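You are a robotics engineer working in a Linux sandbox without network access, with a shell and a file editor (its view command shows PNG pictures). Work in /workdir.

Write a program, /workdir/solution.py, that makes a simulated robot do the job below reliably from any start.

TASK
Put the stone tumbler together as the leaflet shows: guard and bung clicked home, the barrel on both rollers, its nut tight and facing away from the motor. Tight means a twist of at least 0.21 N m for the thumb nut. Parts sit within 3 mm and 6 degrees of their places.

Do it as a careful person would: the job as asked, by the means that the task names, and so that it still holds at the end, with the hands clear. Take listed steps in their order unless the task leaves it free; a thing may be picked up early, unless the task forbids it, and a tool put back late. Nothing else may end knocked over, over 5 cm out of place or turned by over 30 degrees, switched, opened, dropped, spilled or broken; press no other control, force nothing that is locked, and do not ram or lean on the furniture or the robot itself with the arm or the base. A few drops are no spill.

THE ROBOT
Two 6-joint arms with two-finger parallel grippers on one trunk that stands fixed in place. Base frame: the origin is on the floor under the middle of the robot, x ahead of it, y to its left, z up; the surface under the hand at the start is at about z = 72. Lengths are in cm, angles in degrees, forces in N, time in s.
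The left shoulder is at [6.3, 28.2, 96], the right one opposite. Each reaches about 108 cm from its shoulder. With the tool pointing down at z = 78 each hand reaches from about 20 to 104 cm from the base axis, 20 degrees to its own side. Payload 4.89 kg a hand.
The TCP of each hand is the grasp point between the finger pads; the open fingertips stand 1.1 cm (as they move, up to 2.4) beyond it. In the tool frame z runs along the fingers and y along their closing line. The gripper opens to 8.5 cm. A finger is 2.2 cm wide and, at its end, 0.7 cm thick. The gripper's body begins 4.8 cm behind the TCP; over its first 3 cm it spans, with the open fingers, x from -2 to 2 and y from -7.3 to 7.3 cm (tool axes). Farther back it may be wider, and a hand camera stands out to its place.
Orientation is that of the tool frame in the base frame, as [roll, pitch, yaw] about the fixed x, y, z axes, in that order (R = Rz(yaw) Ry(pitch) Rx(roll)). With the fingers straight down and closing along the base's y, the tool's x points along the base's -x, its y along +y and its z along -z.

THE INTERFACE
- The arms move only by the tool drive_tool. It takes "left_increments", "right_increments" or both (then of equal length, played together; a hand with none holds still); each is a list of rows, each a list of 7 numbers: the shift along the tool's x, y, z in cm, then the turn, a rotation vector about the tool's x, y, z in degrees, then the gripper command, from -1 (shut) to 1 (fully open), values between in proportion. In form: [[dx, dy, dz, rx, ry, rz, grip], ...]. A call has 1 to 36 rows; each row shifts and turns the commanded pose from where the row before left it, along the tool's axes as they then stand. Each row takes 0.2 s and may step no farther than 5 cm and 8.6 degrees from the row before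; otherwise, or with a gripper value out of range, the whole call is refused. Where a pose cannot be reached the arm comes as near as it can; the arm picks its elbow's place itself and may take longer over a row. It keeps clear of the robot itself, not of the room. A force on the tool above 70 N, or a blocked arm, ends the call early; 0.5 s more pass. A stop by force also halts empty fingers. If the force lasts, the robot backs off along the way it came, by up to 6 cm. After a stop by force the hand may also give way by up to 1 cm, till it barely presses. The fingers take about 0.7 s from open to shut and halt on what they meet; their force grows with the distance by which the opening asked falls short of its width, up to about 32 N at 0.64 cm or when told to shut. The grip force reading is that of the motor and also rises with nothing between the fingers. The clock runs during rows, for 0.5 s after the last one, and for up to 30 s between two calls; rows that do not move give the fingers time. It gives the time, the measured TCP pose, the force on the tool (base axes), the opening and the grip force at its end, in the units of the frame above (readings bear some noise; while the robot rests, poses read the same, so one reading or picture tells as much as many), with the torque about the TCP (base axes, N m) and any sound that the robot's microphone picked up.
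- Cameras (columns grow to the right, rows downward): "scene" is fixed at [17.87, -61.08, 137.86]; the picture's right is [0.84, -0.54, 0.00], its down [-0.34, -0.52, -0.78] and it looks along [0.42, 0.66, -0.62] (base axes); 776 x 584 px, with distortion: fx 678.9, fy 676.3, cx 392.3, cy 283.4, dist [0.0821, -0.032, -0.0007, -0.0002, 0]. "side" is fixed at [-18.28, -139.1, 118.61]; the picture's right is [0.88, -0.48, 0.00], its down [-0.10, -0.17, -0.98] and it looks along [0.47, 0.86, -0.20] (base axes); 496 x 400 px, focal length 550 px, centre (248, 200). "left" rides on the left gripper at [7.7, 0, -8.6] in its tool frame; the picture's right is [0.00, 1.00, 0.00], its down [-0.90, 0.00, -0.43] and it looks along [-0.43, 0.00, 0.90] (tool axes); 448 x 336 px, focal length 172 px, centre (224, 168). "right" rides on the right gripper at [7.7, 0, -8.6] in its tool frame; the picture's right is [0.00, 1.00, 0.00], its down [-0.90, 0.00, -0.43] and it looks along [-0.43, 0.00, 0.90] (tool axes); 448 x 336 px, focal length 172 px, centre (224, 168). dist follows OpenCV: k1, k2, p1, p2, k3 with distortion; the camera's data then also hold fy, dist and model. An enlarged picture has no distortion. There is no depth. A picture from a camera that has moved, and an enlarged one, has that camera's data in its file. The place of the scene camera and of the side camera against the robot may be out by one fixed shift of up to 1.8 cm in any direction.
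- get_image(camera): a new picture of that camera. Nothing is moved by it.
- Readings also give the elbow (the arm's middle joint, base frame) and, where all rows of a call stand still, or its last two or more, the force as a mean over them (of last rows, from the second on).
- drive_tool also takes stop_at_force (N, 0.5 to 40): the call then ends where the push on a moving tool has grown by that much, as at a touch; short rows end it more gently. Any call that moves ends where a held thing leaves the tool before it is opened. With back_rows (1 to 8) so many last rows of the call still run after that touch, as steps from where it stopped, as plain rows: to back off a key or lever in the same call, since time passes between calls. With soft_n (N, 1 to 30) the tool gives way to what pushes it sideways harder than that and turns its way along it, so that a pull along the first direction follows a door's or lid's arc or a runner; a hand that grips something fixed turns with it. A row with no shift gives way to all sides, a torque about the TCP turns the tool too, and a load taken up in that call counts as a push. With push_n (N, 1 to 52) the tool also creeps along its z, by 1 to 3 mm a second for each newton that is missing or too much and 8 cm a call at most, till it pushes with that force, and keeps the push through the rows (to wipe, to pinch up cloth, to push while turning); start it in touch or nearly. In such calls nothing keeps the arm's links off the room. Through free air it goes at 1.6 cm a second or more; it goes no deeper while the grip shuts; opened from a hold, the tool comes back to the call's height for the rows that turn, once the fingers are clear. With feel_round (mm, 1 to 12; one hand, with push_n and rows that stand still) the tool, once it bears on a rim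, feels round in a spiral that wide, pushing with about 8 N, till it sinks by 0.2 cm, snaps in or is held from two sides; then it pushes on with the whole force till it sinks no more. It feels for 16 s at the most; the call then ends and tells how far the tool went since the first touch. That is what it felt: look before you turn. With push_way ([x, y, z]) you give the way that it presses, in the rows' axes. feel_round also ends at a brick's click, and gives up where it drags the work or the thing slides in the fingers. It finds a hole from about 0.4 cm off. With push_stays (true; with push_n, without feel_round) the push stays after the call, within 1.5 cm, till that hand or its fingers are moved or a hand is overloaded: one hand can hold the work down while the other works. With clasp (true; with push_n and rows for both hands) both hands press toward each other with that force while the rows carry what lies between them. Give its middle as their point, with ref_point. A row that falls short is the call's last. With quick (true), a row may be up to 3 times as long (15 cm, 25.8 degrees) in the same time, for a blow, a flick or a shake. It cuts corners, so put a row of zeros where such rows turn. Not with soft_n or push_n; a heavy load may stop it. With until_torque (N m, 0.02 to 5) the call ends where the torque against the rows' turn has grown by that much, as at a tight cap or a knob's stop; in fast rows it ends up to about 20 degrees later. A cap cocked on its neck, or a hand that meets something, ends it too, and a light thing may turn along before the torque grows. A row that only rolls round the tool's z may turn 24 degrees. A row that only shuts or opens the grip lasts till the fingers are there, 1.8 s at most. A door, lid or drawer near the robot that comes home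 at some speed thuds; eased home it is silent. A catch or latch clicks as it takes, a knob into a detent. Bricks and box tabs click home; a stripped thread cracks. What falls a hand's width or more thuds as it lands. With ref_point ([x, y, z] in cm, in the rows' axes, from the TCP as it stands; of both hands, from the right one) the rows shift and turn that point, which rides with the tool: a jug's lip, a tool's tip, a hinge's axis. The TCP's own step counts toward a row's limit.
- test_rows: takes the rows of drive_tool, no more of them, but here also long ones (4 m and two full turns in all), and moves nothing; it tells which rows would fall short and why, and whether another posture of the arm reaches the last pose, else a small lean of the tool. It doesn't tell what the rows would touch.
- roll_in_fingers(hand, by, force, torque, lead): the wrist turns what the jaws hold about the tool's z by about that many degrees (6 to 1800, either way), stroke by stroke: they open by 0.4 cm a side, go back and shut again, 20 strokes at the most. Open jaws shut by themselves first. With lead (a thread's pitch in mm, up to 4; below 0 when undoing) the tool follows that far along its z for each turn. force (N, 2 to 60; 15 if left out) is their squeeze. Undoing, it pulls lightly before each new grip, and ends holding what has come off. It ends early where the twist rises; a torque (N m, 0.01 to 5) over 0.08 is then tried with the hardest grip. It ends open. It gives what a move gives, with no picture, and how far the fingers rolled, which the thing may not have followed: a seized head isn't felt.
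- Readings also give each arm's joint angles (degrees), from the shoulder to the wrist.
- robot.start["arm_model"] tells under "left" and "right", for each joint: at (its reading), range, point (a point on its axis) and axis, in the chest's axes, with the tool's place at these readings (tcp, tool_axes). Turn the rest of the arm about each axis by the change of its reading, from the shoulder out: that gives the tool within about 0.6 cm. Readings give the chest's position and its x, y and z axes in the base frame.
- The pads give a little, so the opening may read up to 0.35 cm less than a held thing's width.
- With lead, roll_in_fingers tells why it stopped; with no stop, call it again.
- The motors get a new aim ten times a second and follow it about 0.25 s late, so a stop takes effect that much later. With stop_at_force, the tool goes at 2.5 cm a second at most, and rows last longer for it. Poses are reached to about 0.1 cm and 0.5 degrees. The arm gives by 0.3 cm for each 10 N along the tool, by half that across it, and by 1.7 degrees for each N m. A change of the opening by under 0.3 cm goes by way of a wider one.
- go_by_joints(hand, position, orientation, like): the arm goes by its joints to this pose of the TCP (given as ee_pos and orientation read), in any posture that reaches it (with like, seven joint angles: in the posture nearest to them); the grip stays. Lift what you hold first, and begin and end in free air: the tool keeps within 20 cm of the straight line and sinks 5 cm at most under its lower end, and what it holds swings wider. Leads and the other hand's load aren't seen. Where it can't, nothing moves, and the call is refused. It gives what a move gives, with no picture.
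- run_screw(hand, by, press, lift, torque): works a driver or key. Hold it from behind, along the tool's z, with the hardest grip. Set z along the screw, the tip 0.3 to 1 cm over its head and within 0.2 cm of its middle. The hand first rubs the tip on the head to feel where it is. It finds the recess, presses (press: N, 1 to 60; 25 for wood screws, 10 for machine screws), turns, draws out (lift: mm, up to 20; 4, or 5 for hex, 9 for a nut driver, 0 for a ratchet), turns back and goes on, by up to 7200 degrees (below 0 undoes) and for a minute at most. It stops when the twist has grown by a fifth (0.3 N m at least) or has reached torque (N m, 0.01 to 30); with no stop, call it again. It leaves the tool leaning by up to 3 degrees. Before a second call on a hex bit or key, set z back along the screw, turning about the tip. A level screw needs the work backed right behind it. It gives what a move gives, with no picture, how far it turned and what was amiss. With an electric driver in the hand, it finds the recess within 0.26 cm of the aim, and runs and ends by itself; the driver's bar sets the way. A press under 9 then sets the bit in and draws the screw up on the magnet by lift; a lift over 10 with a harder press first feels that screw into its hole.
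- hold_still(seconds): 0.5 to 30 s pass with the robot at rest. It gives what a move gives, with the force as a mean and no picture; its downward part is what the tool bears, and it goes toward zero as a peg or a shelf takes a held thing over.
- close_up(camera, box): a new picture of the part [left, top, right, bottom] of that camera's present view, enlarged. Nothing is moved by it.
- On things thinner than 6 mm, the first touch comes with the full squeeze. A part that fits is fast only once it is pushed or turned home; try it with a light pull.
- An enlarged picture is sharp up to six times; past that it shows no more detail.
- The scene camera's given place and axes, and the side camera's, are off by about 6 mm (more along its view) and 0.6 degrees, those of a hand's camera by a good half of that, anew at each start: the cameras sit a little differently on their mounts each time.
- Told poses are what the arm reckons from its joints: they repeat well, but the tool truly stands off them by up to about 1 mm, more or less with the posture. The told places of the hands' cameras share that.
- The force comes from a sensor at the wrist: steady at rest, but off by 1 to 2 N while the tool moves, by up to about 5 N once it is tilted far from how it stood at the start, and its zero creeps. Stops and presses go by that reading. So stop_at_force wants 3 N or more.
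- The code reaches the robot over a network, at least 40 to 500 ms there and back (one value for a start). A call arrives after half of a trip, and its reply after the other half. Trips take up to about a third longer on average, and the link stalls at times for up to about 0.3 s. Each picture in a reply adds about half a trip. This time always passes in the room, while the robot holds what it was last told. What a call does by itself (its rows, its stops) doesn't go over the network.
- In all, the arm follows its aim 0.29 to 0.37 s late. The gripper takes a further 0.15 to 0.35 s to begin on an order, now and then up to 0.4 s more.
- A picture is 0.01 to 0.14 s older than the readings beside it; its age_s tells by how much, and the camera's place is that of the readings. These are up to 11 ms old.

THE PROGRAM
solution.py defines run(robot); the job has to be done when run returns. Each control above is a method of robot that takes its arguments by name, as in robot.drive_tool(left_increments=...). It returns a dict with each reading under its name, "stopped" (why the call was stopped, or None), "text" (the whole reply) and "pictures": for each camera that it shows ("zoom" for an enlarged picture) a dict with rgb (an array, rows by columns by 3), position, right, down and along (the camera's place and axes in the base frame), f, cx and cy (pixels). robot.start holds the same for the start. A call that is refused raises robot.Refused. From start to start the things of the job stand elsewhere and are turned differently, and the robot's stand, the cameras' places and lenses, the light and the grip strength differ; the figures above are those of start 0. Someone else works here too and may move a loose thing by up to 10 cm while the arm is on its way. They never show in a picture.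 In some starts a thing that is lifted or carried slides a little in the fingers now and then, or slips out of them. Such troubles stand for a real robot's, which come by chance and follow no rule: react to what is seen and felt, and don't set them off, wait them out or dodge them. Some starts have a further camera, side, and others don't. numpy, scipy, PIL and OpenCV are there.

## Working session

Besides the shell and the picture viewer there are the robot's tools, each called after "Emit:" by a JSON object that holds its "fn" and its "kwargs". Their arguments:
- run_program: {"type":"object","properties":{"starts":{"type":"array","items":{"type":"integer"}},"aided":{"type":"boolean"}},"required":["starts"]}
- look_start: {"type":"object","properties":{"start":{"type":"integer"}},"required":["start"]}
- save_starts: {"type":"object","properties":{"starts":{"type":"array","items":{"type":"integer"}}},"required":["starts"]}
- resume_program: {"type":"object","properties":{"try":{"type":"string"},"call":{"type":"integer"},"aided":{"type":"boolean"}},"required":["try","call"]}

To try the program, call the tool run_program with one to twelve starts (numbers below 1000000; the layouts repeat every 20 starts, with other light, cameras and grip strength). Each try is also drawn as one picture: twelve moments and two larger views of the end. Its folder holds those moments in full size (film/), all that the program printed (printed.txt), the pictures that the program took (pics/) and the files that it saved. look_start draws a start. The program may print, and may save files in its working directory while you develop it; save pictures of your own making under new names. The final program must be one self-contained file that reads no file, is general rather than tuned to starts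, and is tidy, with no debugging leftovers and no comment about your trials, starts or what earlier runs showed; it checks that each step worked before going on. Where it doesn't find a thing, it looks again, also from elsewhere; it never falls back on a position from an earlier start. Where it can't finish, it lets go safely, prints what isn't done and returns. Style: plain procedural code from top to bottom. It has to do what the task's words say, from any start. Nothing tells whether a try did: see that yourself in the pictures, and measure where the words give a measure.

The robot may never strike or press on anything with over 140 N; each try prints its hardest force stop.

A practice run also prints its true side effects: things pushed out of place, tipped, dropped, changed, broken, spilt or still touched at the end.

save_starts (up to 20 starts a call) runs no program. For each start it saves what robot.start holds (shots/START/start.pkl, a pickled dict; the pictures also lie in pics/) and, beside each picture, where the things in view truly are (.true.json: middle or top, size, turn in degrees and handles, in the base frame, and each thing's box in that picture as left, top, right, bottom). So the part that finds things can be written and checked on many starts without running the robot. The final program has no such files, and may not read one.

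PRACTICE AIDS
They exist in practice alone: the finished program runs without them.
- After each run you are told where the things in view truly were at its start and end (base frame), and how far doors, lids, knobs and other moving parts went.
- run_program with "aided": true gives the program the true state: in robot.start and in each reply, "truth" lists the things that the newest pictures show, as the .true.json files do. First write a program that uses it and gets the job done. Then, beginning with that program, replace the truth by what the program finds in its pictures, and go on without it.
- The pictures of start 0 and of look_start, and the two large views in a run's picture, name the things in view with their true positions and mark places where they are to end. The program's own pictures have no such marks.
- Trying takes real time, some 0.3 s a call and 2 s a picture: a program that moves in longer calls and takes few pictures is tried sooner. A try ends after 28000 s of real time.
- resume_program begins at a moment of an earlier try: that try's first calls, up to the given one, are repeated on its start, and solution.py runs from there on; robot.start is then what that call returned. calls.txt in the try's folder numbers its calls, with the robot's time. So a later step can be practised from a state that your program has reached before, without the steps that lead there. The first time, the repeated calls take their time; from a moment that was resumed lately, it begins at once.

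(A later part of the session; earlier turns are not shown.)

```bash
cd /workdir; cat w/cfg.json; cat w/build.sh; cat w/dev.py; cat w/right.py; wc -l w/src/*.py; ls runs | tail -20
```

```text
{"script": "/workdir/w/right.py", "parts": ["block 1", "block 2", "guard", "nut", "barrel", "geared roller", "bung"]}#!/bin/bash
# usage: build.sh [resume_run after] [until]
cd /workdir
python - "$@" <<'P'
import sys,json,pickle
a=sys.argv[1:]; c={}
if len(a)>=2:
    c=dict(resume=a[0],after=a[1]); print('resume call',pickle.load(open(f"runs/{a[0]}/ck_{a[1].replace(' ','')}.pkl",'rb'))[0]); a=a[2:]
if a: c['script' if a[0].endswith('.py') else 'until']=a[0]
json.dump(c,open('w/cfg.json','w'))
P
cat w/src/*.py w/dev.py > solution.py; python -m pyflakes solution.py 2>/dev/null | head; python -m py_compile solution.py


# ---- development only
import sys, pickle, os, json, traceback, time
np.set_printoptions(precision=2, suppress=True, linewidth=200)
CFG = json.load(open('/workdir/w/cfg.json'))
T0 = time.time(); SHOWN = []; TRUE = {}
import builtins
LOG = open('log.txt', 'w')
def print(*a, **k): builtins.print(*a, file=LOG, flush=True)
def note(*items, show=None):
    out = [f"{i:.2f}" if isinstance(i, float) else str(i).replace('\n', ' | ') for i in items]
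    if show:
        form, pose, view = show
        im = cv2.resize(view['rgb'], None, fx=1.5, fy=1.5, interpolation=cv2.INTER_CUBIC)
        pts, px, n = visible_edges(form, pose, view)
        if len(px):
            off, cl = edge_offsets(view, px, n, 4)
            for q, o, c in zip(px, off, cl):
                cv2.circle(im, tuple(np.round(((q + .5) * 1.5 - .5) * 8).astype(int)), 10, (0, 255, 0) if c > .3 and abs(o) < 1.5 else (255, 0, 255), -1, cv2.LINE_AA, 3)
        os.makedirs('ov', exist_ok=True)
        tag = f"{state['robot'].count:03d}_{len(SHOWN)}"; SHOWN.append(tag)
        cv2.imwrite(f'ov/{tag}.jpg', im[..., ::-1])
        pickle.dump(dict(view={k: v for k, v in view.items() if k != 'tones'}, pose=pose, items=out,
                         state={k: v for k, v in state.items() if k in ('poses', 'held', 'mount_error', 'table_tint', 'frame', 'mount', 'table_edge')}), open(f'ov/{tag}.pkl', 'wb'))
    print(f"[{state['robot'].count}]", *out, flush=True)
NAMES = {'tumbler barrel': 'barrel', 'geared roller': 'geared roller', 'plain roller': 'plain roller', 'rubber bung': 'bung', 'barrel lid': 'lid', 'thumb nut': 'nut', 'gear guard': 'guard', 'tumbler frame': 'frame', 'bearing block': 'block', 'roller cradle': 'cradle'}
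def watch(r):
    if TRUE.get('lines', 0) > 150: raise SystemError('too many surprises')
    """aided runs: report what the truth says when it differs from the program's belief"""
    if 'right_ee_pos' not in r or 'poses' not in state: return
    T = [t for t in r.get('truth', []) if t['name'] in NAMES]
    tools = {h: (vec(*r[h + '_ee_pos']), Rotation.from_euler('xyz', r[h + '_orientation'], degrees=True).as_matrix()) for h in HANDS}
    fr = [t for t in T if t['name'] == 'tumbler frame']
    if fr:
        new = vec(*fr[0]['centre'][:2], 72), turn(z=wrapped(fr[0]['yaw'] + 90, 180))
        if 'F' not in TRUE or np.linalg.norm(new[0] - TRUE['F'][0]) > .15: print(f"[{state['robot'].count}]      FRAME", fr[0]['centre'], fr[0]['yaw'])
        TRUE['F'] = new
    ys = {NAMES[t['name']]: round(float(local(TRUE['F'], vec(*t['centre']))[1] + (3.15 if 'gear' in t['name'] else 4.25)), 2) for t in T * ('F' in TRUE) if t['name'] in ('tumbler barrel', 'geared roller', 'plain roller') and t['centre'][2] > 77.3 and t['tilt'] > 80 and t['centre'][2] < 82.3}
    if 'barrel' in ys and any(abs(TRUE.get('y' + n, 9) - y) > .06 for n, y in ys.items()):
        TRUE.update({'y' + n: y for n, y in ys.items()}); print(f"[{state['robot'].count}]      AXIAL", ys)
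    for name in state['poses']:
        c = [t for t in T if name.startswith(NAMES[t['name']])]
        if not c or (name in state.get('fitted', []) + ['frame'] and state['readings'].get('left_grip_width', 0) < 6.6 and state['grip']['left'] == -1 and 'left' not in state['held']) or (name.startswith('block') and len(c) < 4 and not any(n == name for n, _ in state['held'].values())): continue
        hand = [h for h, (n, _) in state['held'].items() if n == name]
        pose = compose(tools[hand[0]], state['held'][hand[0]][1]) if hand else state['poses'][name]
        mid = placed(pose, FORMS[name]['middle'])
        t = min(c, key=lambda t: np.linalg.norm(t['centre'] - mid)); d = t['centre'] - mid
        if hand: d = d @ tools[hand[0]][1]
        tilt = angle_between(pose[1][:, 2], UP)
        last = TRUE.get(name, (np.zeros(3), 0))
        if np.linalg.norm(d - last[0]) > (0.3 if hand else 0.9) or abs(t['tilt'] - tilt - last[1]) > 3.5:
            print(f"[{state['robot'].count}]      TRUTH {name} {'in hand' if hand else ''} off {d} at {t['centre']} yaw {t['yaw']} tilt {t['tilt']} (believed {tilt:.0f})")
            TRUE['lines'] = TRUE.get('lines', 0) + 1; TRUE[name] = d, t['tilt'] - tilt
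class Proxy:
    def __init__(self, robot, count): self.robot, self.count, self.start, self.Refused = robot, count, robot.start, robot.Refused
    def __getattr__(self, name):
        def call(**k):
            r = getattr(self.robot, name)(**k); self.count += name != 'test_rows'
            if name not in ('close_up', 'get_image', 'test_rows') and any(not l.startswith(('clock', 'left', 'right', 'chest')) and 'changed by as much as was asked' not in l for l in r['text'].split('\n') if l):
                print(f"[{self.count}]   {name}:", str(r.get('stopped'))[:90], [l[:200] for l in r['text'].split('\n') if not l.startswith(('clock', 'left', 'right', 'chest', 'stopped in'))])
            if name == 'test_rows' and 'every row' not in r['text']: print('   test_rows:', r['text'][:110])
            watch(r)
            return r
        return call
def save(name):
    pickle.dump((state['robot'].count, {k: v for k, v in state.items() if k != 'robot'}), open(f'ck_{name.replace(" ", "")}.pkl', 'wb'))
    print(f"== {name} done at call {state['robot'].count}, clock {state['readings']['clock']} real {time.time() - T0:.0f}", flush=True)
real_run, real_attempt, real_survey, real_begin = run, attempt, survey, begin
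class Enough(BaseException): pass
DROPPED = set(); real_drive = drive; STEP = [None]
def drive(hand, rows, **options):
    """dev: lets each listed part fall once, early in its carry"""
    name = state['held'].get(hand, (None,))[0]
    if name in CFG.get('drop', []) and name == STEP[0] and name not in DROPPED and len(rows) > 14 and not options and sys._getframe(3).f_code.co_name != 'set_down':
        DROPPED.add(name); rng = np.random.default_rng(abs(int(state['poses']['frame'][0][0] * 100)) + len(DROPPED))
        n = min(len(rows) - 5, int(rng.integers(8, 15))); g = state['grip'][hand]
        inc = [[*map(float, r), g] for r in rows[:n + 4]]
        for r in inc[n:]: r[6] = float(np.clip((opening(hand) + 1.2) / 4.25 - 1, -1, 1))
        state['grip'][hand] = inc[-1][6]
        try: take_readings(state['robot'].drive_tool(**{hand + '_increments': inc}))
        except Trouble: pass
        state['held'].pop(hand, None); real_drive(hand, still(5))
        print('DROP', name, 'at', tool(hand)[0]); raise Trouble('dropped')
    return real_drive(hand, rows, **options)
def begin(robot):
    if CFG.get('resume'):
        count, saved = pickle.load(open(f"/workdir/runs/{CFG['resume']}/ck_{CFG['after'].replace(' ', '')}.pkl", 'rb'))
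        names = ['survey'] + list(STEPS)
        state.update(dict(fitted=names[1:names.index(CFG['after']) + 1], missed=[], steadying=False, level=False), **saved); state['robot'] = Proxy(robot, count)
    else:
        real_begin(Proxy(robot, 0))
def survey():
    if not CFG.get('resume'):
        real_survey(); save('survey')
    if CFG.get('script'):
        exec(open(CFG['script']).read(), globals()); raise Enough
def attempt(name, step):
    if name in state['fitted']: return
    STEP[0] = name
    if name == 'nut' and CFG.get('drop'): step = lambda name: (fetch(name, ['right']), travel('right', (turning_place(), DOWN)))
    try: real_attempt(name, step)
    except Trouble:
        if not CFG.get('drop') or name not in BLOCKS + ROLLERS + ['guard', 'lid']: raise
        print('GAVE UP', name); raise
    save(name)
    if name == CFG.get('until'): raise Enough
def run(robot):
    try:
        real_run(robot)
    except Enough:
        pass
    except Exception:
        traceback.print_exc(file=LOG); LOG.flush(); builtins.print('CRASH', traceback.format_exc().splitlines()[-1])
    builtins.print('DONE' if len(state['fitted']) == 11 else 'NOT DONE', state['robot'].count, 'calls', round(time.time() - T0), 's')
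# dev: topple each part on purpose, then have the program find and right it
rng = np.random.default_rng(abs(int(state['poses']['frame'][0][0] * 100)))
def truth_of(name, near):
    T = [t for t in state['robot'].get_image(camera='scene')['truth'] if t['name'] in NAMES and name.startswith(NAMES[t['name']])]
    return [(t['centre'], t['tilt']) for t in sorted(T, key=lambda t: np.linalg.norm(t['centre'] - near))[:1]]
for name in CFG['parts']:
    t0, c0 = time.time(), state['robot'].count
    try:
        hand = fetch(name, HANDS)
        place = next(free_places(name, hand))
        tilt = rng.uniform(50, 65) if name not in ROLLERS else rng.uniform(0, 20)
        for yaw in rng.permutation(np.arange(-180, 180, 30)):
            about = dict(y=tilt) if name in ROLLERS + ['lid', 'bung', 'nut', 'barrel'] or rng.random() < .6 else dict(x=tilt)
            pose = place + (8 + FORMS[name]['radius'] * (name not in ROLLERS)) * UP, turn(z=yaw) @ DOWN @ turn(**about)
            if reaches(hand, pose) and off_table(pose, 4.0, 73) and clearance(placed(pose, hand_skin(4.0)), [name]) > 2 and can_go(hand, pose): break
        travel(hand, pose)
        state['held'].pop(hand); set_opening(hand, opening(hand) + 1.5); drive(hand, still(8))
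        print('TOPPLED', name, about, truth_of(name, place))
        for count in range(3):
            try:
                clear_hands(); look_for(name)
                hand = fetch(name, HANDS if name in BLOCKS + ROLLERS + ['guard'] else ['right'], place_of(name) if name in BLOCKS + ROLLERS + ['guard'] else None)
                print('RESULT', name, 'held again', truth_of(name, middle_of(name)), 'tool tilt', round(angle_between(tool(hand)[1][:, 2], -UP)), state['robot'].count - c0, round(time.time() - t0))
                set_down(hand); look_for(name)
                break
            except Trouble as e:
                print('RESULT', name, 'trouble', e)
    except Trouble as e:
        print('RESULT', name, 'setup trouble', e)
    withdraw()
   72 w/src/a_base.py
  191 w/src/b_shapes.py
  192 w/src/c_motion.py
  163 w/src/d_vision.py
  372 w/src/e_finding.py
  213 w/src/f_handling.py
  103 w/src/g_steps.py
  287 w/src/h_level.py
   73 w/src/z_run.py
 1666 total
026_start48
026_start49
026_start50
026_start51
026_start52
026_start53
026_start54
026_start55
026_start56
026_start57
026_start58
026_start59
027_start50
028_start60
028_start61
028_start62
028_start63
028_start64
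028_start65
029_start50
```

```bash
cd /workdir; cat w/src/a_base.py w/src/b_shapes.py w/src/c_motion.py
```

```text
"""Builds the stone tumbler in the leaflet's order: blocks, rollers, guard, barrel, bung, lid, nut.

Lengths are in cm and angles in degrees. A pose is a pair (position, rotation matrix).
Parts are found by colour and measured by fitting their edges in the hand cameras' pictures.
"""
import re
import warnings
from functools import cache
from itertools import product

import cv2
import numpy as np
from scipy.optimize import least_squares
from scipy.spatial.transform import Rotation

warnings.filterwarnings("ignore", "Gimbal lock")

HANDS = ("left", "right")
UP = np.array([0.0, 0.0, 1.0])
EYE = np.eye(3)
DOWN = np.diag([-1.0, 1.0, -1.0])   # fingers down, camera on the robot's side
TABLE_Z = 72.0

state = {}                          # the robot, its last readings and all that has been measured


class Trouble(Exception):
    """A step that cannot be finished."""


# ---------------------------------------------------------------- poses

def vec(*values):
    return np.array(values, float)


def turn(x=0.0, y=0.0, z=0.0):
    """The rotation matrix of a rotation vector."""
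    return Rotation.from_rotvec([x, y, z], degrees=True).as_matrix()


def turn_between(first, second):
    """The rotation vector from one orientation to another, in the axes of the first."""
    return Rotation.from_matrix(first.T @ second).as_rotvec(degrees=True)


def compose(outer, inner):
    return outer[0] + outer[1] @ inner[0], outer[1] @ inner[1]


def inverse(pose):
    return -pose[1].T @ pose[0], pose[1].T


def shifted(pose, by):
    return pose[0] + by, pose[1]


def ahead(pose, distance):
    return pose[0] + distance * pose[1][:, 2], pose[1]


def heading(direction):
    return np.degrees(np.arctan2(direction[1], direction[0]))


def wrapped(angle, period=360.0):
    return (angle + period / 2) % period - period / 2


def angle_between(a, b):
    return np.degrees(np.arctan2(np.linalg.norm(np.cross(a, b)), a @ b))


# ---------------------------------------------------------------- shapes
# A shape has solids, which hide and block things, and edges, which show in pictures.
# A solid is a box (x0, x1, y0, y1, z0, z1) or a drum about z (radius, z0, z1).
# An edge is a set of rows (point, direction).

def line(a, b, count=10):
    a, b = vec(*a), vec(*b)
    steps = np.linspace(0.12, 0.88, count)[:, None]
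    return np.hstack([a + steps * (b - a), np.tile((b - a) / np.linalg.norm(b - a), (count, 1))])


def loop(corners, count=10):
    return np.vstack([line(a, b, count) for a, b in zip(corners, corners[1:] + corners[:1])])


def rectangle(x0, x1, y0, y1, z, count=10):
    return loop([(x0, y0, z), (x1, y0, z), (x1, y1, z), (x0, y1, z)], count)


def uprights(x0, x1, y0, y1, z0, z1, count=10):
    return np.vstack([line((x, y, z0), (x, y, z1), count) for x in (x0, x1) for y in (y0, y1)])


def circle(radius, z, count=60):
    a = np.linspace(0, 2 * np.pi, count, endpoint=False)
    c, s = np.cos(a), np.sin(a)
    return np.c_[radius * c, radius * s, np.full(count, z), -s, c, np.zeros(count)]


def skin(solids, step):
    """Points on the surfaces of solids."""
    points = []
    for solid in solids:
        spans = [np.linspace(a, b, 2 + int((b - a) / step)) for a, b in zip(solid[-2::-2], solid[::-2])][::-1]
        if len(solid) == 6:
            cells = np.stack(np.meshgrid(*spans), -1).reshape(-1, 3)
            points.append(cells[((cells == solid[0::2]) | (cells == solid[1::2])).any(1)])
        else:
            points += [circle(solid[0], z, 4 + int(6 * solid[0] / step))[:, :3] for z in spans[0]]
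    return np.vstack(points)


def shape(solids, edges, outlines=()):
    """Outlines are the drums whose sides count as edges."""
    points = skin(solids, max(0.8, np.abs(np.concatenate(solids)).max() / 12))
    middle = (points.min(0) + points.max(0)).round(1) / 2
    return {"solids": solids, "edges": np.vstack(edges), "outlines": outlines, "skin": points,
            "middle": middle, "radius": np.linalg.norm(points - middle, axis=1).max()}


# The frame's axes: from the middle of its underside, x across it and y toward the motor.
SOCKETS = [(3.2, 3.25), (-3.2, 3.25), (3.2, -11.75), (-3.2, -11.75)]
RIM_Z, SOCKET_FLOOR_Z, DECK_Z = 4.3, 3.6, 3.0
ROLLER_Y, ROLLER_Z = -4.25, 5.5
BARREL_Y, BARREL_Z = 0.75, 10.1

FRAME = shape(
    [(-7, 7, -14.25, 14.25, 0, DECK_Z), (-6, 6, 8, 14, DECK_Z, 9.5)],
    [rectangle(x - a, x + a, y - b, y + b, RIM_Z, count)
     for x, y in SOCKETS for a, b, count in ((1.545, 1.145, 12), (1.26, 0.87, 5))])

BLOCK_PROFILE = [(-1.2, 0), (1.2, 0), (1.2, 2.65), (0.65, 2.65), (0.46, 2.3), (0.46, 1.53),
                 (-0.46, 1.53), (-0.46, 2.3), (-0.65, 2.65), (-1.2, 2.65)]
BLOCK = shape(
    [(-1.2, 1.2, -0.8, 0.8, 0, 1.53), (0.46, 1.2, -0.8, 0.8, 0, 2.3), (-1.2, -0.46, -0.8, 0.8, 0, 2.3),
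     (0.65, 1.2, -0.8, 0.8, 0, 2.65), (-1.2, -0.65, -0.8, 0.8, 0, 2.65)],
    [line((a[0], y, a[1]), (b[0], y, b[1]), 2 + int(6 * np.hypot(a[0] - b[0], a[1] - b[1])))
     for y in (-0.8, 0.8) for a, b in zip(BLOCK_PROFILE, BLOCK_PROFILE[1:] + BLOCK_PROFILE[:1])]
    + [line((x, -0.8, z), (x, 0.8, z)) for x, z in BLOCK_PROFILE if z != 2.3])

# The guard is open toward +y; its wall at -y has a slot for the shaft.
GUARD = shape(
    [(-3.1, 3.1, -1.45, 1.45, 4.7, 4.95), (-3.1, -2.85, -1.45, 1.45, 0, 4.95), (2.85, 3.1, -1.45, 1.45, 0, 4.95),
     (-3.1, 3.1, -1.45, -1.15, 0, 4.95), (-0.8, 0.8, -1.31, 0.79, 4.95, 6.5)],
    [rectangle(-3.1, 3.1, -1.45, 1.45, 4.95, 14), uprights(-3.1, 3.1, -1.45, 1.45, 0, 4.95),
     rectangle(-0.8, 0.8, -1.31, 0.79, 6.5, 7),
     line((-3.1, -1.45, 0), (-1.4, -1.45, 0), 5), line((-0.22, -1.45, 0), (3.1, -1.45, 0), 8)]
    + [line((x, -1.45, 0), (x, 1.45, 0), 8) for x in (-3.1, 3.1)]
    + [line((x, -1.45, 0), (x, -1.45, 3.2), 8) for x in (-1.4, -0.22)])

ROLLER_EDGES = [circle(1.09, 6.41, 30), circle(1.09, -6.41, 30), circle(0.38, -8.78, 12)]
PLAIN = shape([(1.1, -6.4, 6.4), (0.4, -8.8, 8.8)], ROLLER_EDGES + [circle(0.38, 8.78, 12)],
              [(1.09, -6.4, 6.4), (0.39, -8.8, -6.4), (0.39, 6.4, 8.8)])
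GEARED = shape([(1.1, -6.4, 6.4), (0.4, -8.8, 11), (1.8, 10, 10.8)],
               ROLLER_EDGES + [circle(1.8, 10, 24), circle(1.8, 10.8, 24)],
               [(1.09, -6.4, 6.4), (0.39, -8.8, -6.4), (0.39, 6.4, 10)])
GEAR = shape(GEARED["solids"], [circle(1.8, 10, 36), circle(1.8, 10.8, 36)])

BARREL = shape([(4.49, 0, 8.78), (3.89, 8.78, 10)],
               [circle(4.49, 0), circle(4.49, 8.78), circle(3.89, 10), circle(3.6, 10)],
               [(4.49, 0, 8.78), (3.89, 8.78, 10)])
BUNG = shape([(3.42, 0, 0.8), (3.88, 0.8, 1.1), (0.9, 1.1, 2.17), (0.4, 2.17, 3.5)],
             [circle(3.88, 0.8), circle(3.88, 1.1, 90), circle(0.9, 2.17, 30)], [(0.38, 2.3, 3.5)])
LID = shape([(4.245, 0, 1.2), (1.78, 1.2, 2.5)],
            [circle(4.245, 0), circle(4.245, 1.2, 90), circle(1.78, 2.5, 40), circle(0.46, 2.5, 24)],
            [(1.78, 1.2, 2.5)])
NUT = shape([(1.44, 0, 1.58)], [circle(1.44, 0, 41), circle(1.44, 1.58, 61), circle(0.445, 1.58, 30)],
            [(1.48, 0, 1.58)])

CRADLE = shape([(-5.5, 5.5, -5.5, 5.5, 0, 0.8), (-5.5, 5.5, 4, 5.5, 0, 2.4), (-5.5, 5.5, -5.5, -4, 0, 2.4)],
               [rectangle(-5.5, 5.5, -5.5, 5.5, 0.8)])
# The leaflet's axes: from the middle of its front edge on the table, z up its leaning face and x into the stand.
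LEAFLET_LEAN = 27.0
LEAFLET = shape([(0, 17.5, -21, 21, 0, 12), (0, 14.5, -21, 21, 12, 18), (0, 10, -21, 21, 18, 24), (0, 5, -21, 21, 24, 30)],
                [line((0, -25, 0), (0, 25, 0), 40), line((0, -21, 0), (0, -21, 12), 20), line((0, 21, 0), (0, 21, 12), 20)])

# The walls' axes: from the far left corner of the table.
WALLS = shape([(0, 5, -120, 0, 0, 50), (-80, 0, 0, 5, 0, 50)], [line((0, 0, 0), (0, -120, 0))])

BLOCKS = ["block 1", "block 2", "block 3", "block 4"]
ROLLERS = ["geared roller", "plain roller"]
FORMS = {"walls": WALLS, "leaflet": LEAFLET, "frame": FRAME, "cradle": CRADLE, "barrel": BARREL, "guard": GUARD,
         "lid": LID, "bung": BUNG, "geared roller": GEARED, "plain roller": PLAIN, "nut": NUT,
         **dict.fromkeys(BLOCKS, BLOCK)}
PARTS = list(FORMS)[4:]

# Where the parts end, in the frame's axes.
LYING = turn(z=90) @ turn(y=90)
PLACES = {**{name: (vec(x, y, SOCKET_FLOOR_Z), EYE) for name, (x, y) in zip(BLOCKS, SOCKETS)},
          "geared roller": (vec(-3.2, ROLLER_Y, ROLLER_Z), LYING), "plain roller": (vec(3.2, ROLLER_Y, ROLLER_Z), LYING),
          "guard": (vec(-2.42, 6.42, DECK_Z), EYE),
          **{name: (vec(0, BARREL_Y - along, BARREL_Z), turn(x=90))
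             for name, along in (("barrel", 0), ("bung", 9.2), ("lid", 9.5), ("nut", 12.0))}}


def fingertip(opening):
    """How far the fingertips stand beyond the TCP at an opening."""
    return np.sqrt(5.75 ** 2 - (opening / 2 - 0.55) ** 2) - 3.3


def finger_solids(opening):
    """Pads, their backs, knuckles and links, in the tool's axes."""
    w, tip = opening / 2, fingertip(opening)
    one = [(-1.1, 1.1, w, w + 0.7, tip - 3.8, tip), (-0.8, 0.8, w, w + 1.35, tip - 3.8, tip - 0.6),
           (-1.4, 1.4, w, w + 2.4, tip - 4.6, tip - 3.8), (-1.5, 1.5, w, w + 3.4, tip - 6, tip - 4.4),
           (-2, 2, min(w, 1.2), 5 + 0.6 * w, tip - 8, tip - 6), (-2, 2, 0, 6.4 + 0.3 * w, tip - 11.5, -5.6)]
    return one + [(x0, x1, -y1, -y0, z0, z1) for x0, x1, y0, y1, z0, z1 in one]


@cache
def hand_skin(opening):
    """Points on the fingers, the gripper, its camera and the wrist, in the tool's axes."""
    fingers = finger_solids(opening)
    return np.vstack([skin(fingers[0:4] + fingers[6:10], 0.6),
                      skin(fingers[4:6] + fingers[10:12] + [(4, 10.5, -3, 3, -13, -6.2), (5, -28, -9)], 1.5)])


def hidden(solids, points, eye, margin=0.03):
    """Which of the points the solids, shrunk by the margin, hide from the eye."""
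    ray = eye - points
    ray = np.where(abs(ray) < 1e-9, 1e-9, ray)
    covered = np.zeros(len(points), bool)
    for solid in solids:
        if len(solid) == 6:
            a = (vec(*solid[0::2]) + margin - points) / ray
            b = (vec(*solid[1::2]) - margin - points) / ray
            enter, leave = np.minimum(a, b).max(1), np.maximum(a, b).min(1)
        else:
            radius, z0, z1 = solid
            a, b = (z0 + margin - points[:, 2]) / ray[:, 2], (z1 - margin - points[:, 2]) / ray[:, 2]
            pace = (ray[:, :2] ** 2).sum(1)
            nearest = -(points[:, :2] * ray[:, :2]).sum(1) / pace
            miss = ((points[:, :2] + nearest[:, None] * ray[:, :2]) ** 2).sum(1)
            half = np.sqrt(np.maximum((radius - margin) ** 2 - miss, 0) / pace)
            enter = np.maximum(np.minimum(a, b), nearest - half)
            leave = np.minimum(np.maximum(a, b), nearest + half)
        covered |= np.maximum(enter, 0) < np.minimum(leave, 1)
    return covered


def distance_to(solids, points):
    """Each point's distance from the nearest solid, below zero inside."""
    nearest = np.full(len(points), np.inf)
    for solid in solids:
        if len(solid) == 6:
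            gaps = np.maximum(vec(*solid[0::2]) - points, points - vec(*solid[1::2]))
        else:
            gaps = np.c_[np.hypot(points[:, 0], points[:, 1]) - solid[0],
                         np.maximum(solid[1] - points[:, 2], points[:, 2] - solid[2])]
        nearest = np.minimum(nearest, np.linalg.norm(np.maximum(gaps, 0), axis=1) + np.minimum(gaps.max(1), 0))
    return nearest


def local(pose, points):
    return (points - pose[0]) @ pose[1]


def placed(pose, points):
    return pose[0] + points @ pose[1].T


# ---------------------------------------------------------------- moving the arms

def tool(hand):
    readings = state["readings"]
    return (vec(*readings[hand + "_ee_pos"]),
            Rotation.from_euler("xyz", readings[hand + "_orientation"], degrees=True).as_matrix())


def opening(hand):
    return state["readings"][hand + "_grip_width"]


def force(hand):
    return vec(*state["readings"][hand + "_contact_force"])


def twist(hand):
    return vec(*state["readings"][hand + "_moment"]) @ tool(hand)[1][:, 2]


def take_readings(readings):
    """Keeps a reply, counts the clicks in it and carries along what the hands hold."""
    state["readings"] = readings
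    state["clicks"] += any(sound in str(readings.get("heard")) for sound in ("snap", "click"))
    for hand, (name, in_hand) in list(state["held"].items()):
        state["poses"][name] = compose(tool(hand), in_hand)
        if opening(hand) < 0.3 or f"({hand} hand): the held thing left" in str(readings["stopped"]):
            del state["held"][hand]
            raise Trouble(f"the {name} slipped out of the fingers")


def drive(hand, rows, **options):
    """Plays rows of six numbers with the hand's present grip. Tells why it stopped, if it did."""
    for first in range(0, len(rows), 36):
        increments = [[*map(float, row), state["grip"][hand]] for row in rows[first:first + 36]]
        take_readings(state["robot"].drive_tool(**{hand + "_increments": increments}, **options))
        if state["readings"]["stopped"]:
            break
    return state["readings"]["stopped"]


def still(count):
    return [np.zeros(6)] * count


def rows_through(poses, pace=4.0, spin=8.0):
    """Rows along straight lines through the poses, starting and ending softly."""
    rows = []
    for (p0, r0), (p1, r1) in zip(poses, poses[1:]):
        rotation = turn_between(r0, r1)
        count = max(1, int(np.ceil(max(np.linalg.norm(p1 - p0) / pace, np.linalg.norm(rotation) / spin))))
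        shares = np.ones(count) if count < 2 else np.r_[0.35, 0.65, np.ones(count - 2), 0.65, 0.35]
        for share in shares / count:
            rows.append(np.r_[r0.T @ (p1 - p0) * share, rotation * share])
            r0 = r0 @ turn(*rotation * share)
    return rows


def move(hand, *poses, pace=4.0, exact=False):
    """Moves through the poses and settles at the last; with exact, corrects what is left over."""
    for _ in range(4 if exact else 2):
        stopped = drive(hand, rows_through([tool(hand), *poses], pace) + still(2))
        if stopped:
            raise Trouble(f"the {hand} arm was stopped: {stopped}")
        poses = poses[-1:]
        off = np.linalg.norm(tool(hand)[0] - poses[0][0])
        askew = np.linalg.norm(turn_between(tool(hand)[1], poses[0][1]))
        if off < (0.025 if exact else 0.25) and askew < (0.25 if exact else 1.0):
            break
    if off > 1.5:
        raise Trouble(f"the {hand} arm cannot reach {np.round(poses[0][0], 1)}")


def feel_to(hand, pose, limit=5.0, pace=0.15):
    """Goes slowly to a pose, unless it meets something. Tells how much of the way is left."""
    drive(hand, rows_through([tool(hand), pose], pace) + still(1), stop_at_force=limit)
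    return np.linalg.norm(tool(hand)[0] - pose[0])


def back_off(hand, distance):
    """Draws the hand back along its fingers, as far as the arm lets it."""
    drive(hand, rows_through([tool(hand), ahead(tool(hand), -distance)], 1.0) + still(2))


def let_go(hand, width, distance=6.0):
    state["held"].pop(hand, None)
    set_opening(hand, width)
    back_off(hand, distance)


def set_grip(hand, width):
    """Sets the opening that the next rows ask for."""
    state["grip"][hand] = float(np.clip(width / 4.25 - 1, -1, 1))


def set_opening(hand, width):
    set_grip(hand, width)
    drive(hand, still(1))
    drive(hand, still(2))


def arm_at(hand, pose):
    """The arm's posture at a tool pose: the heading of its plane, the wrist's bend and roll, and the wrist's three joints."""
    x, _, z = pose[1].T
    wrist, offset = pose[0] - 24.2 * z, 13.4 if hand == "right" else -13.4
    span = wrist[:2] - state["base"][hand]
    bearing = heading(span) - np.degrees(np.arcsin(np.clip(offset / np.linalg.norm(span), -1, 1)))
    normal = turn(z=bearing)[:, 1]
    link = np.cross(z, normal) / max(np.linalg.norm(np.cross(z, normal)), 1e-6)
    return {"bearing": bearing, "bend": angle_between(z, normal), "roll": heading((-x @ link, x @ np.cross(z, link))),
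            "joints": np.array([wrist, wrist - 10 * link, wrist - 10 * link - offset * normal])}


def reaches(hand, pose):
    """Tells whether the arm reaches a pose with its wrist clear of the table, the walls and the leaflet."""
    arm = arm_at(hand, pose)
    stretch = np.linalg.norm(arm["joints"][2] - vec(*state["base"][hand], state["shoulder_z"]))
    return (15 < stretch < 79 and np.linalg.norm(arm["joints"][0, :2] - state["base"][hand]) > 20
            and abs(arm["roll"]) < 168 and 20 < arm["bend"] < 160 and arm["joints"][:, 2].min() > TABLE_Z + 8
            and all(distance_to(FORMS[name]["solids"], local(state["poses"][name], arm["joints"])).min() > 6
                    for name in ("walls", "leaflet") if name in state["poses"]))


def clearance(points, but=(), enough=3.0):
    """How near the points come to any known thing."""
    middle = (points.min(0) + points.max(0)) / 2
    size = np.linalg.norm(points - middle, axis=1).max()
    return min([distance_to(FORMS[name]["solids"], local(pose, points)).min()
                for name, pose in state["poses"].items() if name not in but
                and np.linalg.norm(middle_of(name) - middle) < size + FORMS[name]["radius"] + enough] + [enough])


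def middle_of(name):
    return placed(state["poses"][name], FORMS[name]["middle"])


def way_over(hand, pose, height):
    """Up to a height, across and down to a pose, rolling the wrist the way that its range allows."""
    start = tool(hand)
    first = vec(*start[0][:2], max(start[0][2], height)), start[1]
    last = vec(*pose[0][:2], max(pose[0][2], height)), pose[1]
    rolls = arm_at(hand, first)["roll"], arm_at(hand, last)["roll"]
    if abs(rolls[0] - rolls[1]) < 120 and np.linalg.norm(turn_between(first[1], last[1])) < 100:
        return [first, last]
    middle = (first[0] + last[0]) / 2
    return [first, (middle, turn(z=np.mean(rolls) + arm_at(hand, (middle, DOWN))["bearing"]) @ DOWN), last]


def can_go(hand, *poses):
    """Asks the robot whether the arm can travel to a pose and on through more, with the other arm out of the way."""
    park(HANDS[hand == "left"])
    way = [tool(hand), *way_over(hand, poses[0], TABLE_Z + 20), *poses]
    rows = [[*map(float, local(start, end[0])), *map(float, turn_between(start[1], end[1])), state["grip"][hand]]
            for start, end in zip(way, way[1:])]
    short = state["robot"].test_rows(**{hand + "_increments": rows})["text"].split("(")[0]
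    return all(int(row) <= len(rows) - len(poses) for row in re.findall(r"\d+", short))


def travel(hand, pose, exact=False):
    """Goes to a pose over all that stands on the table, with the other arm out of the way."""
    park(HANDS[hand == "left"])
    state["parked"].discard(hand)
    points, but = hand_skin(opening(hand))[::3], []
    if hand in state["held"]:
        name, in_hand = state["held"][hand]
        points, but = np.vstack([points, placed(in_hand, FORMS[name]["skin"])]), [name]
    near = np.linalg.norm((pose[0] - tool(hand)[0])[:2]) < 3 and np.linalg.norm(turn_between(tool(hand)[1], pose[1])) < 20
    lowest = 0 if near else TABLE_Z + 11.5 + points[:, 2].max()
    for height in max(lowest, min(pose[0][2], tool(hand)[0][2])) + np.arange(0, 30, 3):
        way = way_over(hand, pose, height)
        passed = [(p0 + share * (p1 - p0), r0 @ turn(*share * turn_between(r0, r1)))
                  for (p0, r0), (p1, r1) in zip(way, way[1:]) for share in np.linspace(0, 1, 16)]
        if all(clearance(placed(step, points), but) > 1.2 for step in passed):
            break
    move(hand, *way, pose, pace=3.0 if but else 4.0, exact=exact)


def park(hand):
    """Takes an arm out of the way; by its joints if it does not get there, or does so with its wrist turned over."""
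    if hand in state["parked"]:
        return
    pose, joints = (vec(34, 35 if hand == "left" else -50, TABLE_Z + 34), DOWN), hand + "_joint angles"
    stopped = drive(hand, rows_through([tool(hand), *way_over(hand, pose, pose[0][2] - 4)]) + still(2))
    if stopped:
        raise Trouble(f"the {hand} arm was stopped: {stopped}")
    if np.linalg.norm(tool(hand)[0] - pose[0]) > 3 or state["readings"][joints][5] < 0:
        note("by joints", hand, tool(hand)[0], state["readings"][joints])
        take_readings(state["robot"].go_by_joints(hand=hand, position=pose[0].tolist(), orientation=[180, 0, 180],
                                                  like=state["robot"].start[joints]))
    state["parked"].add(hand)
```

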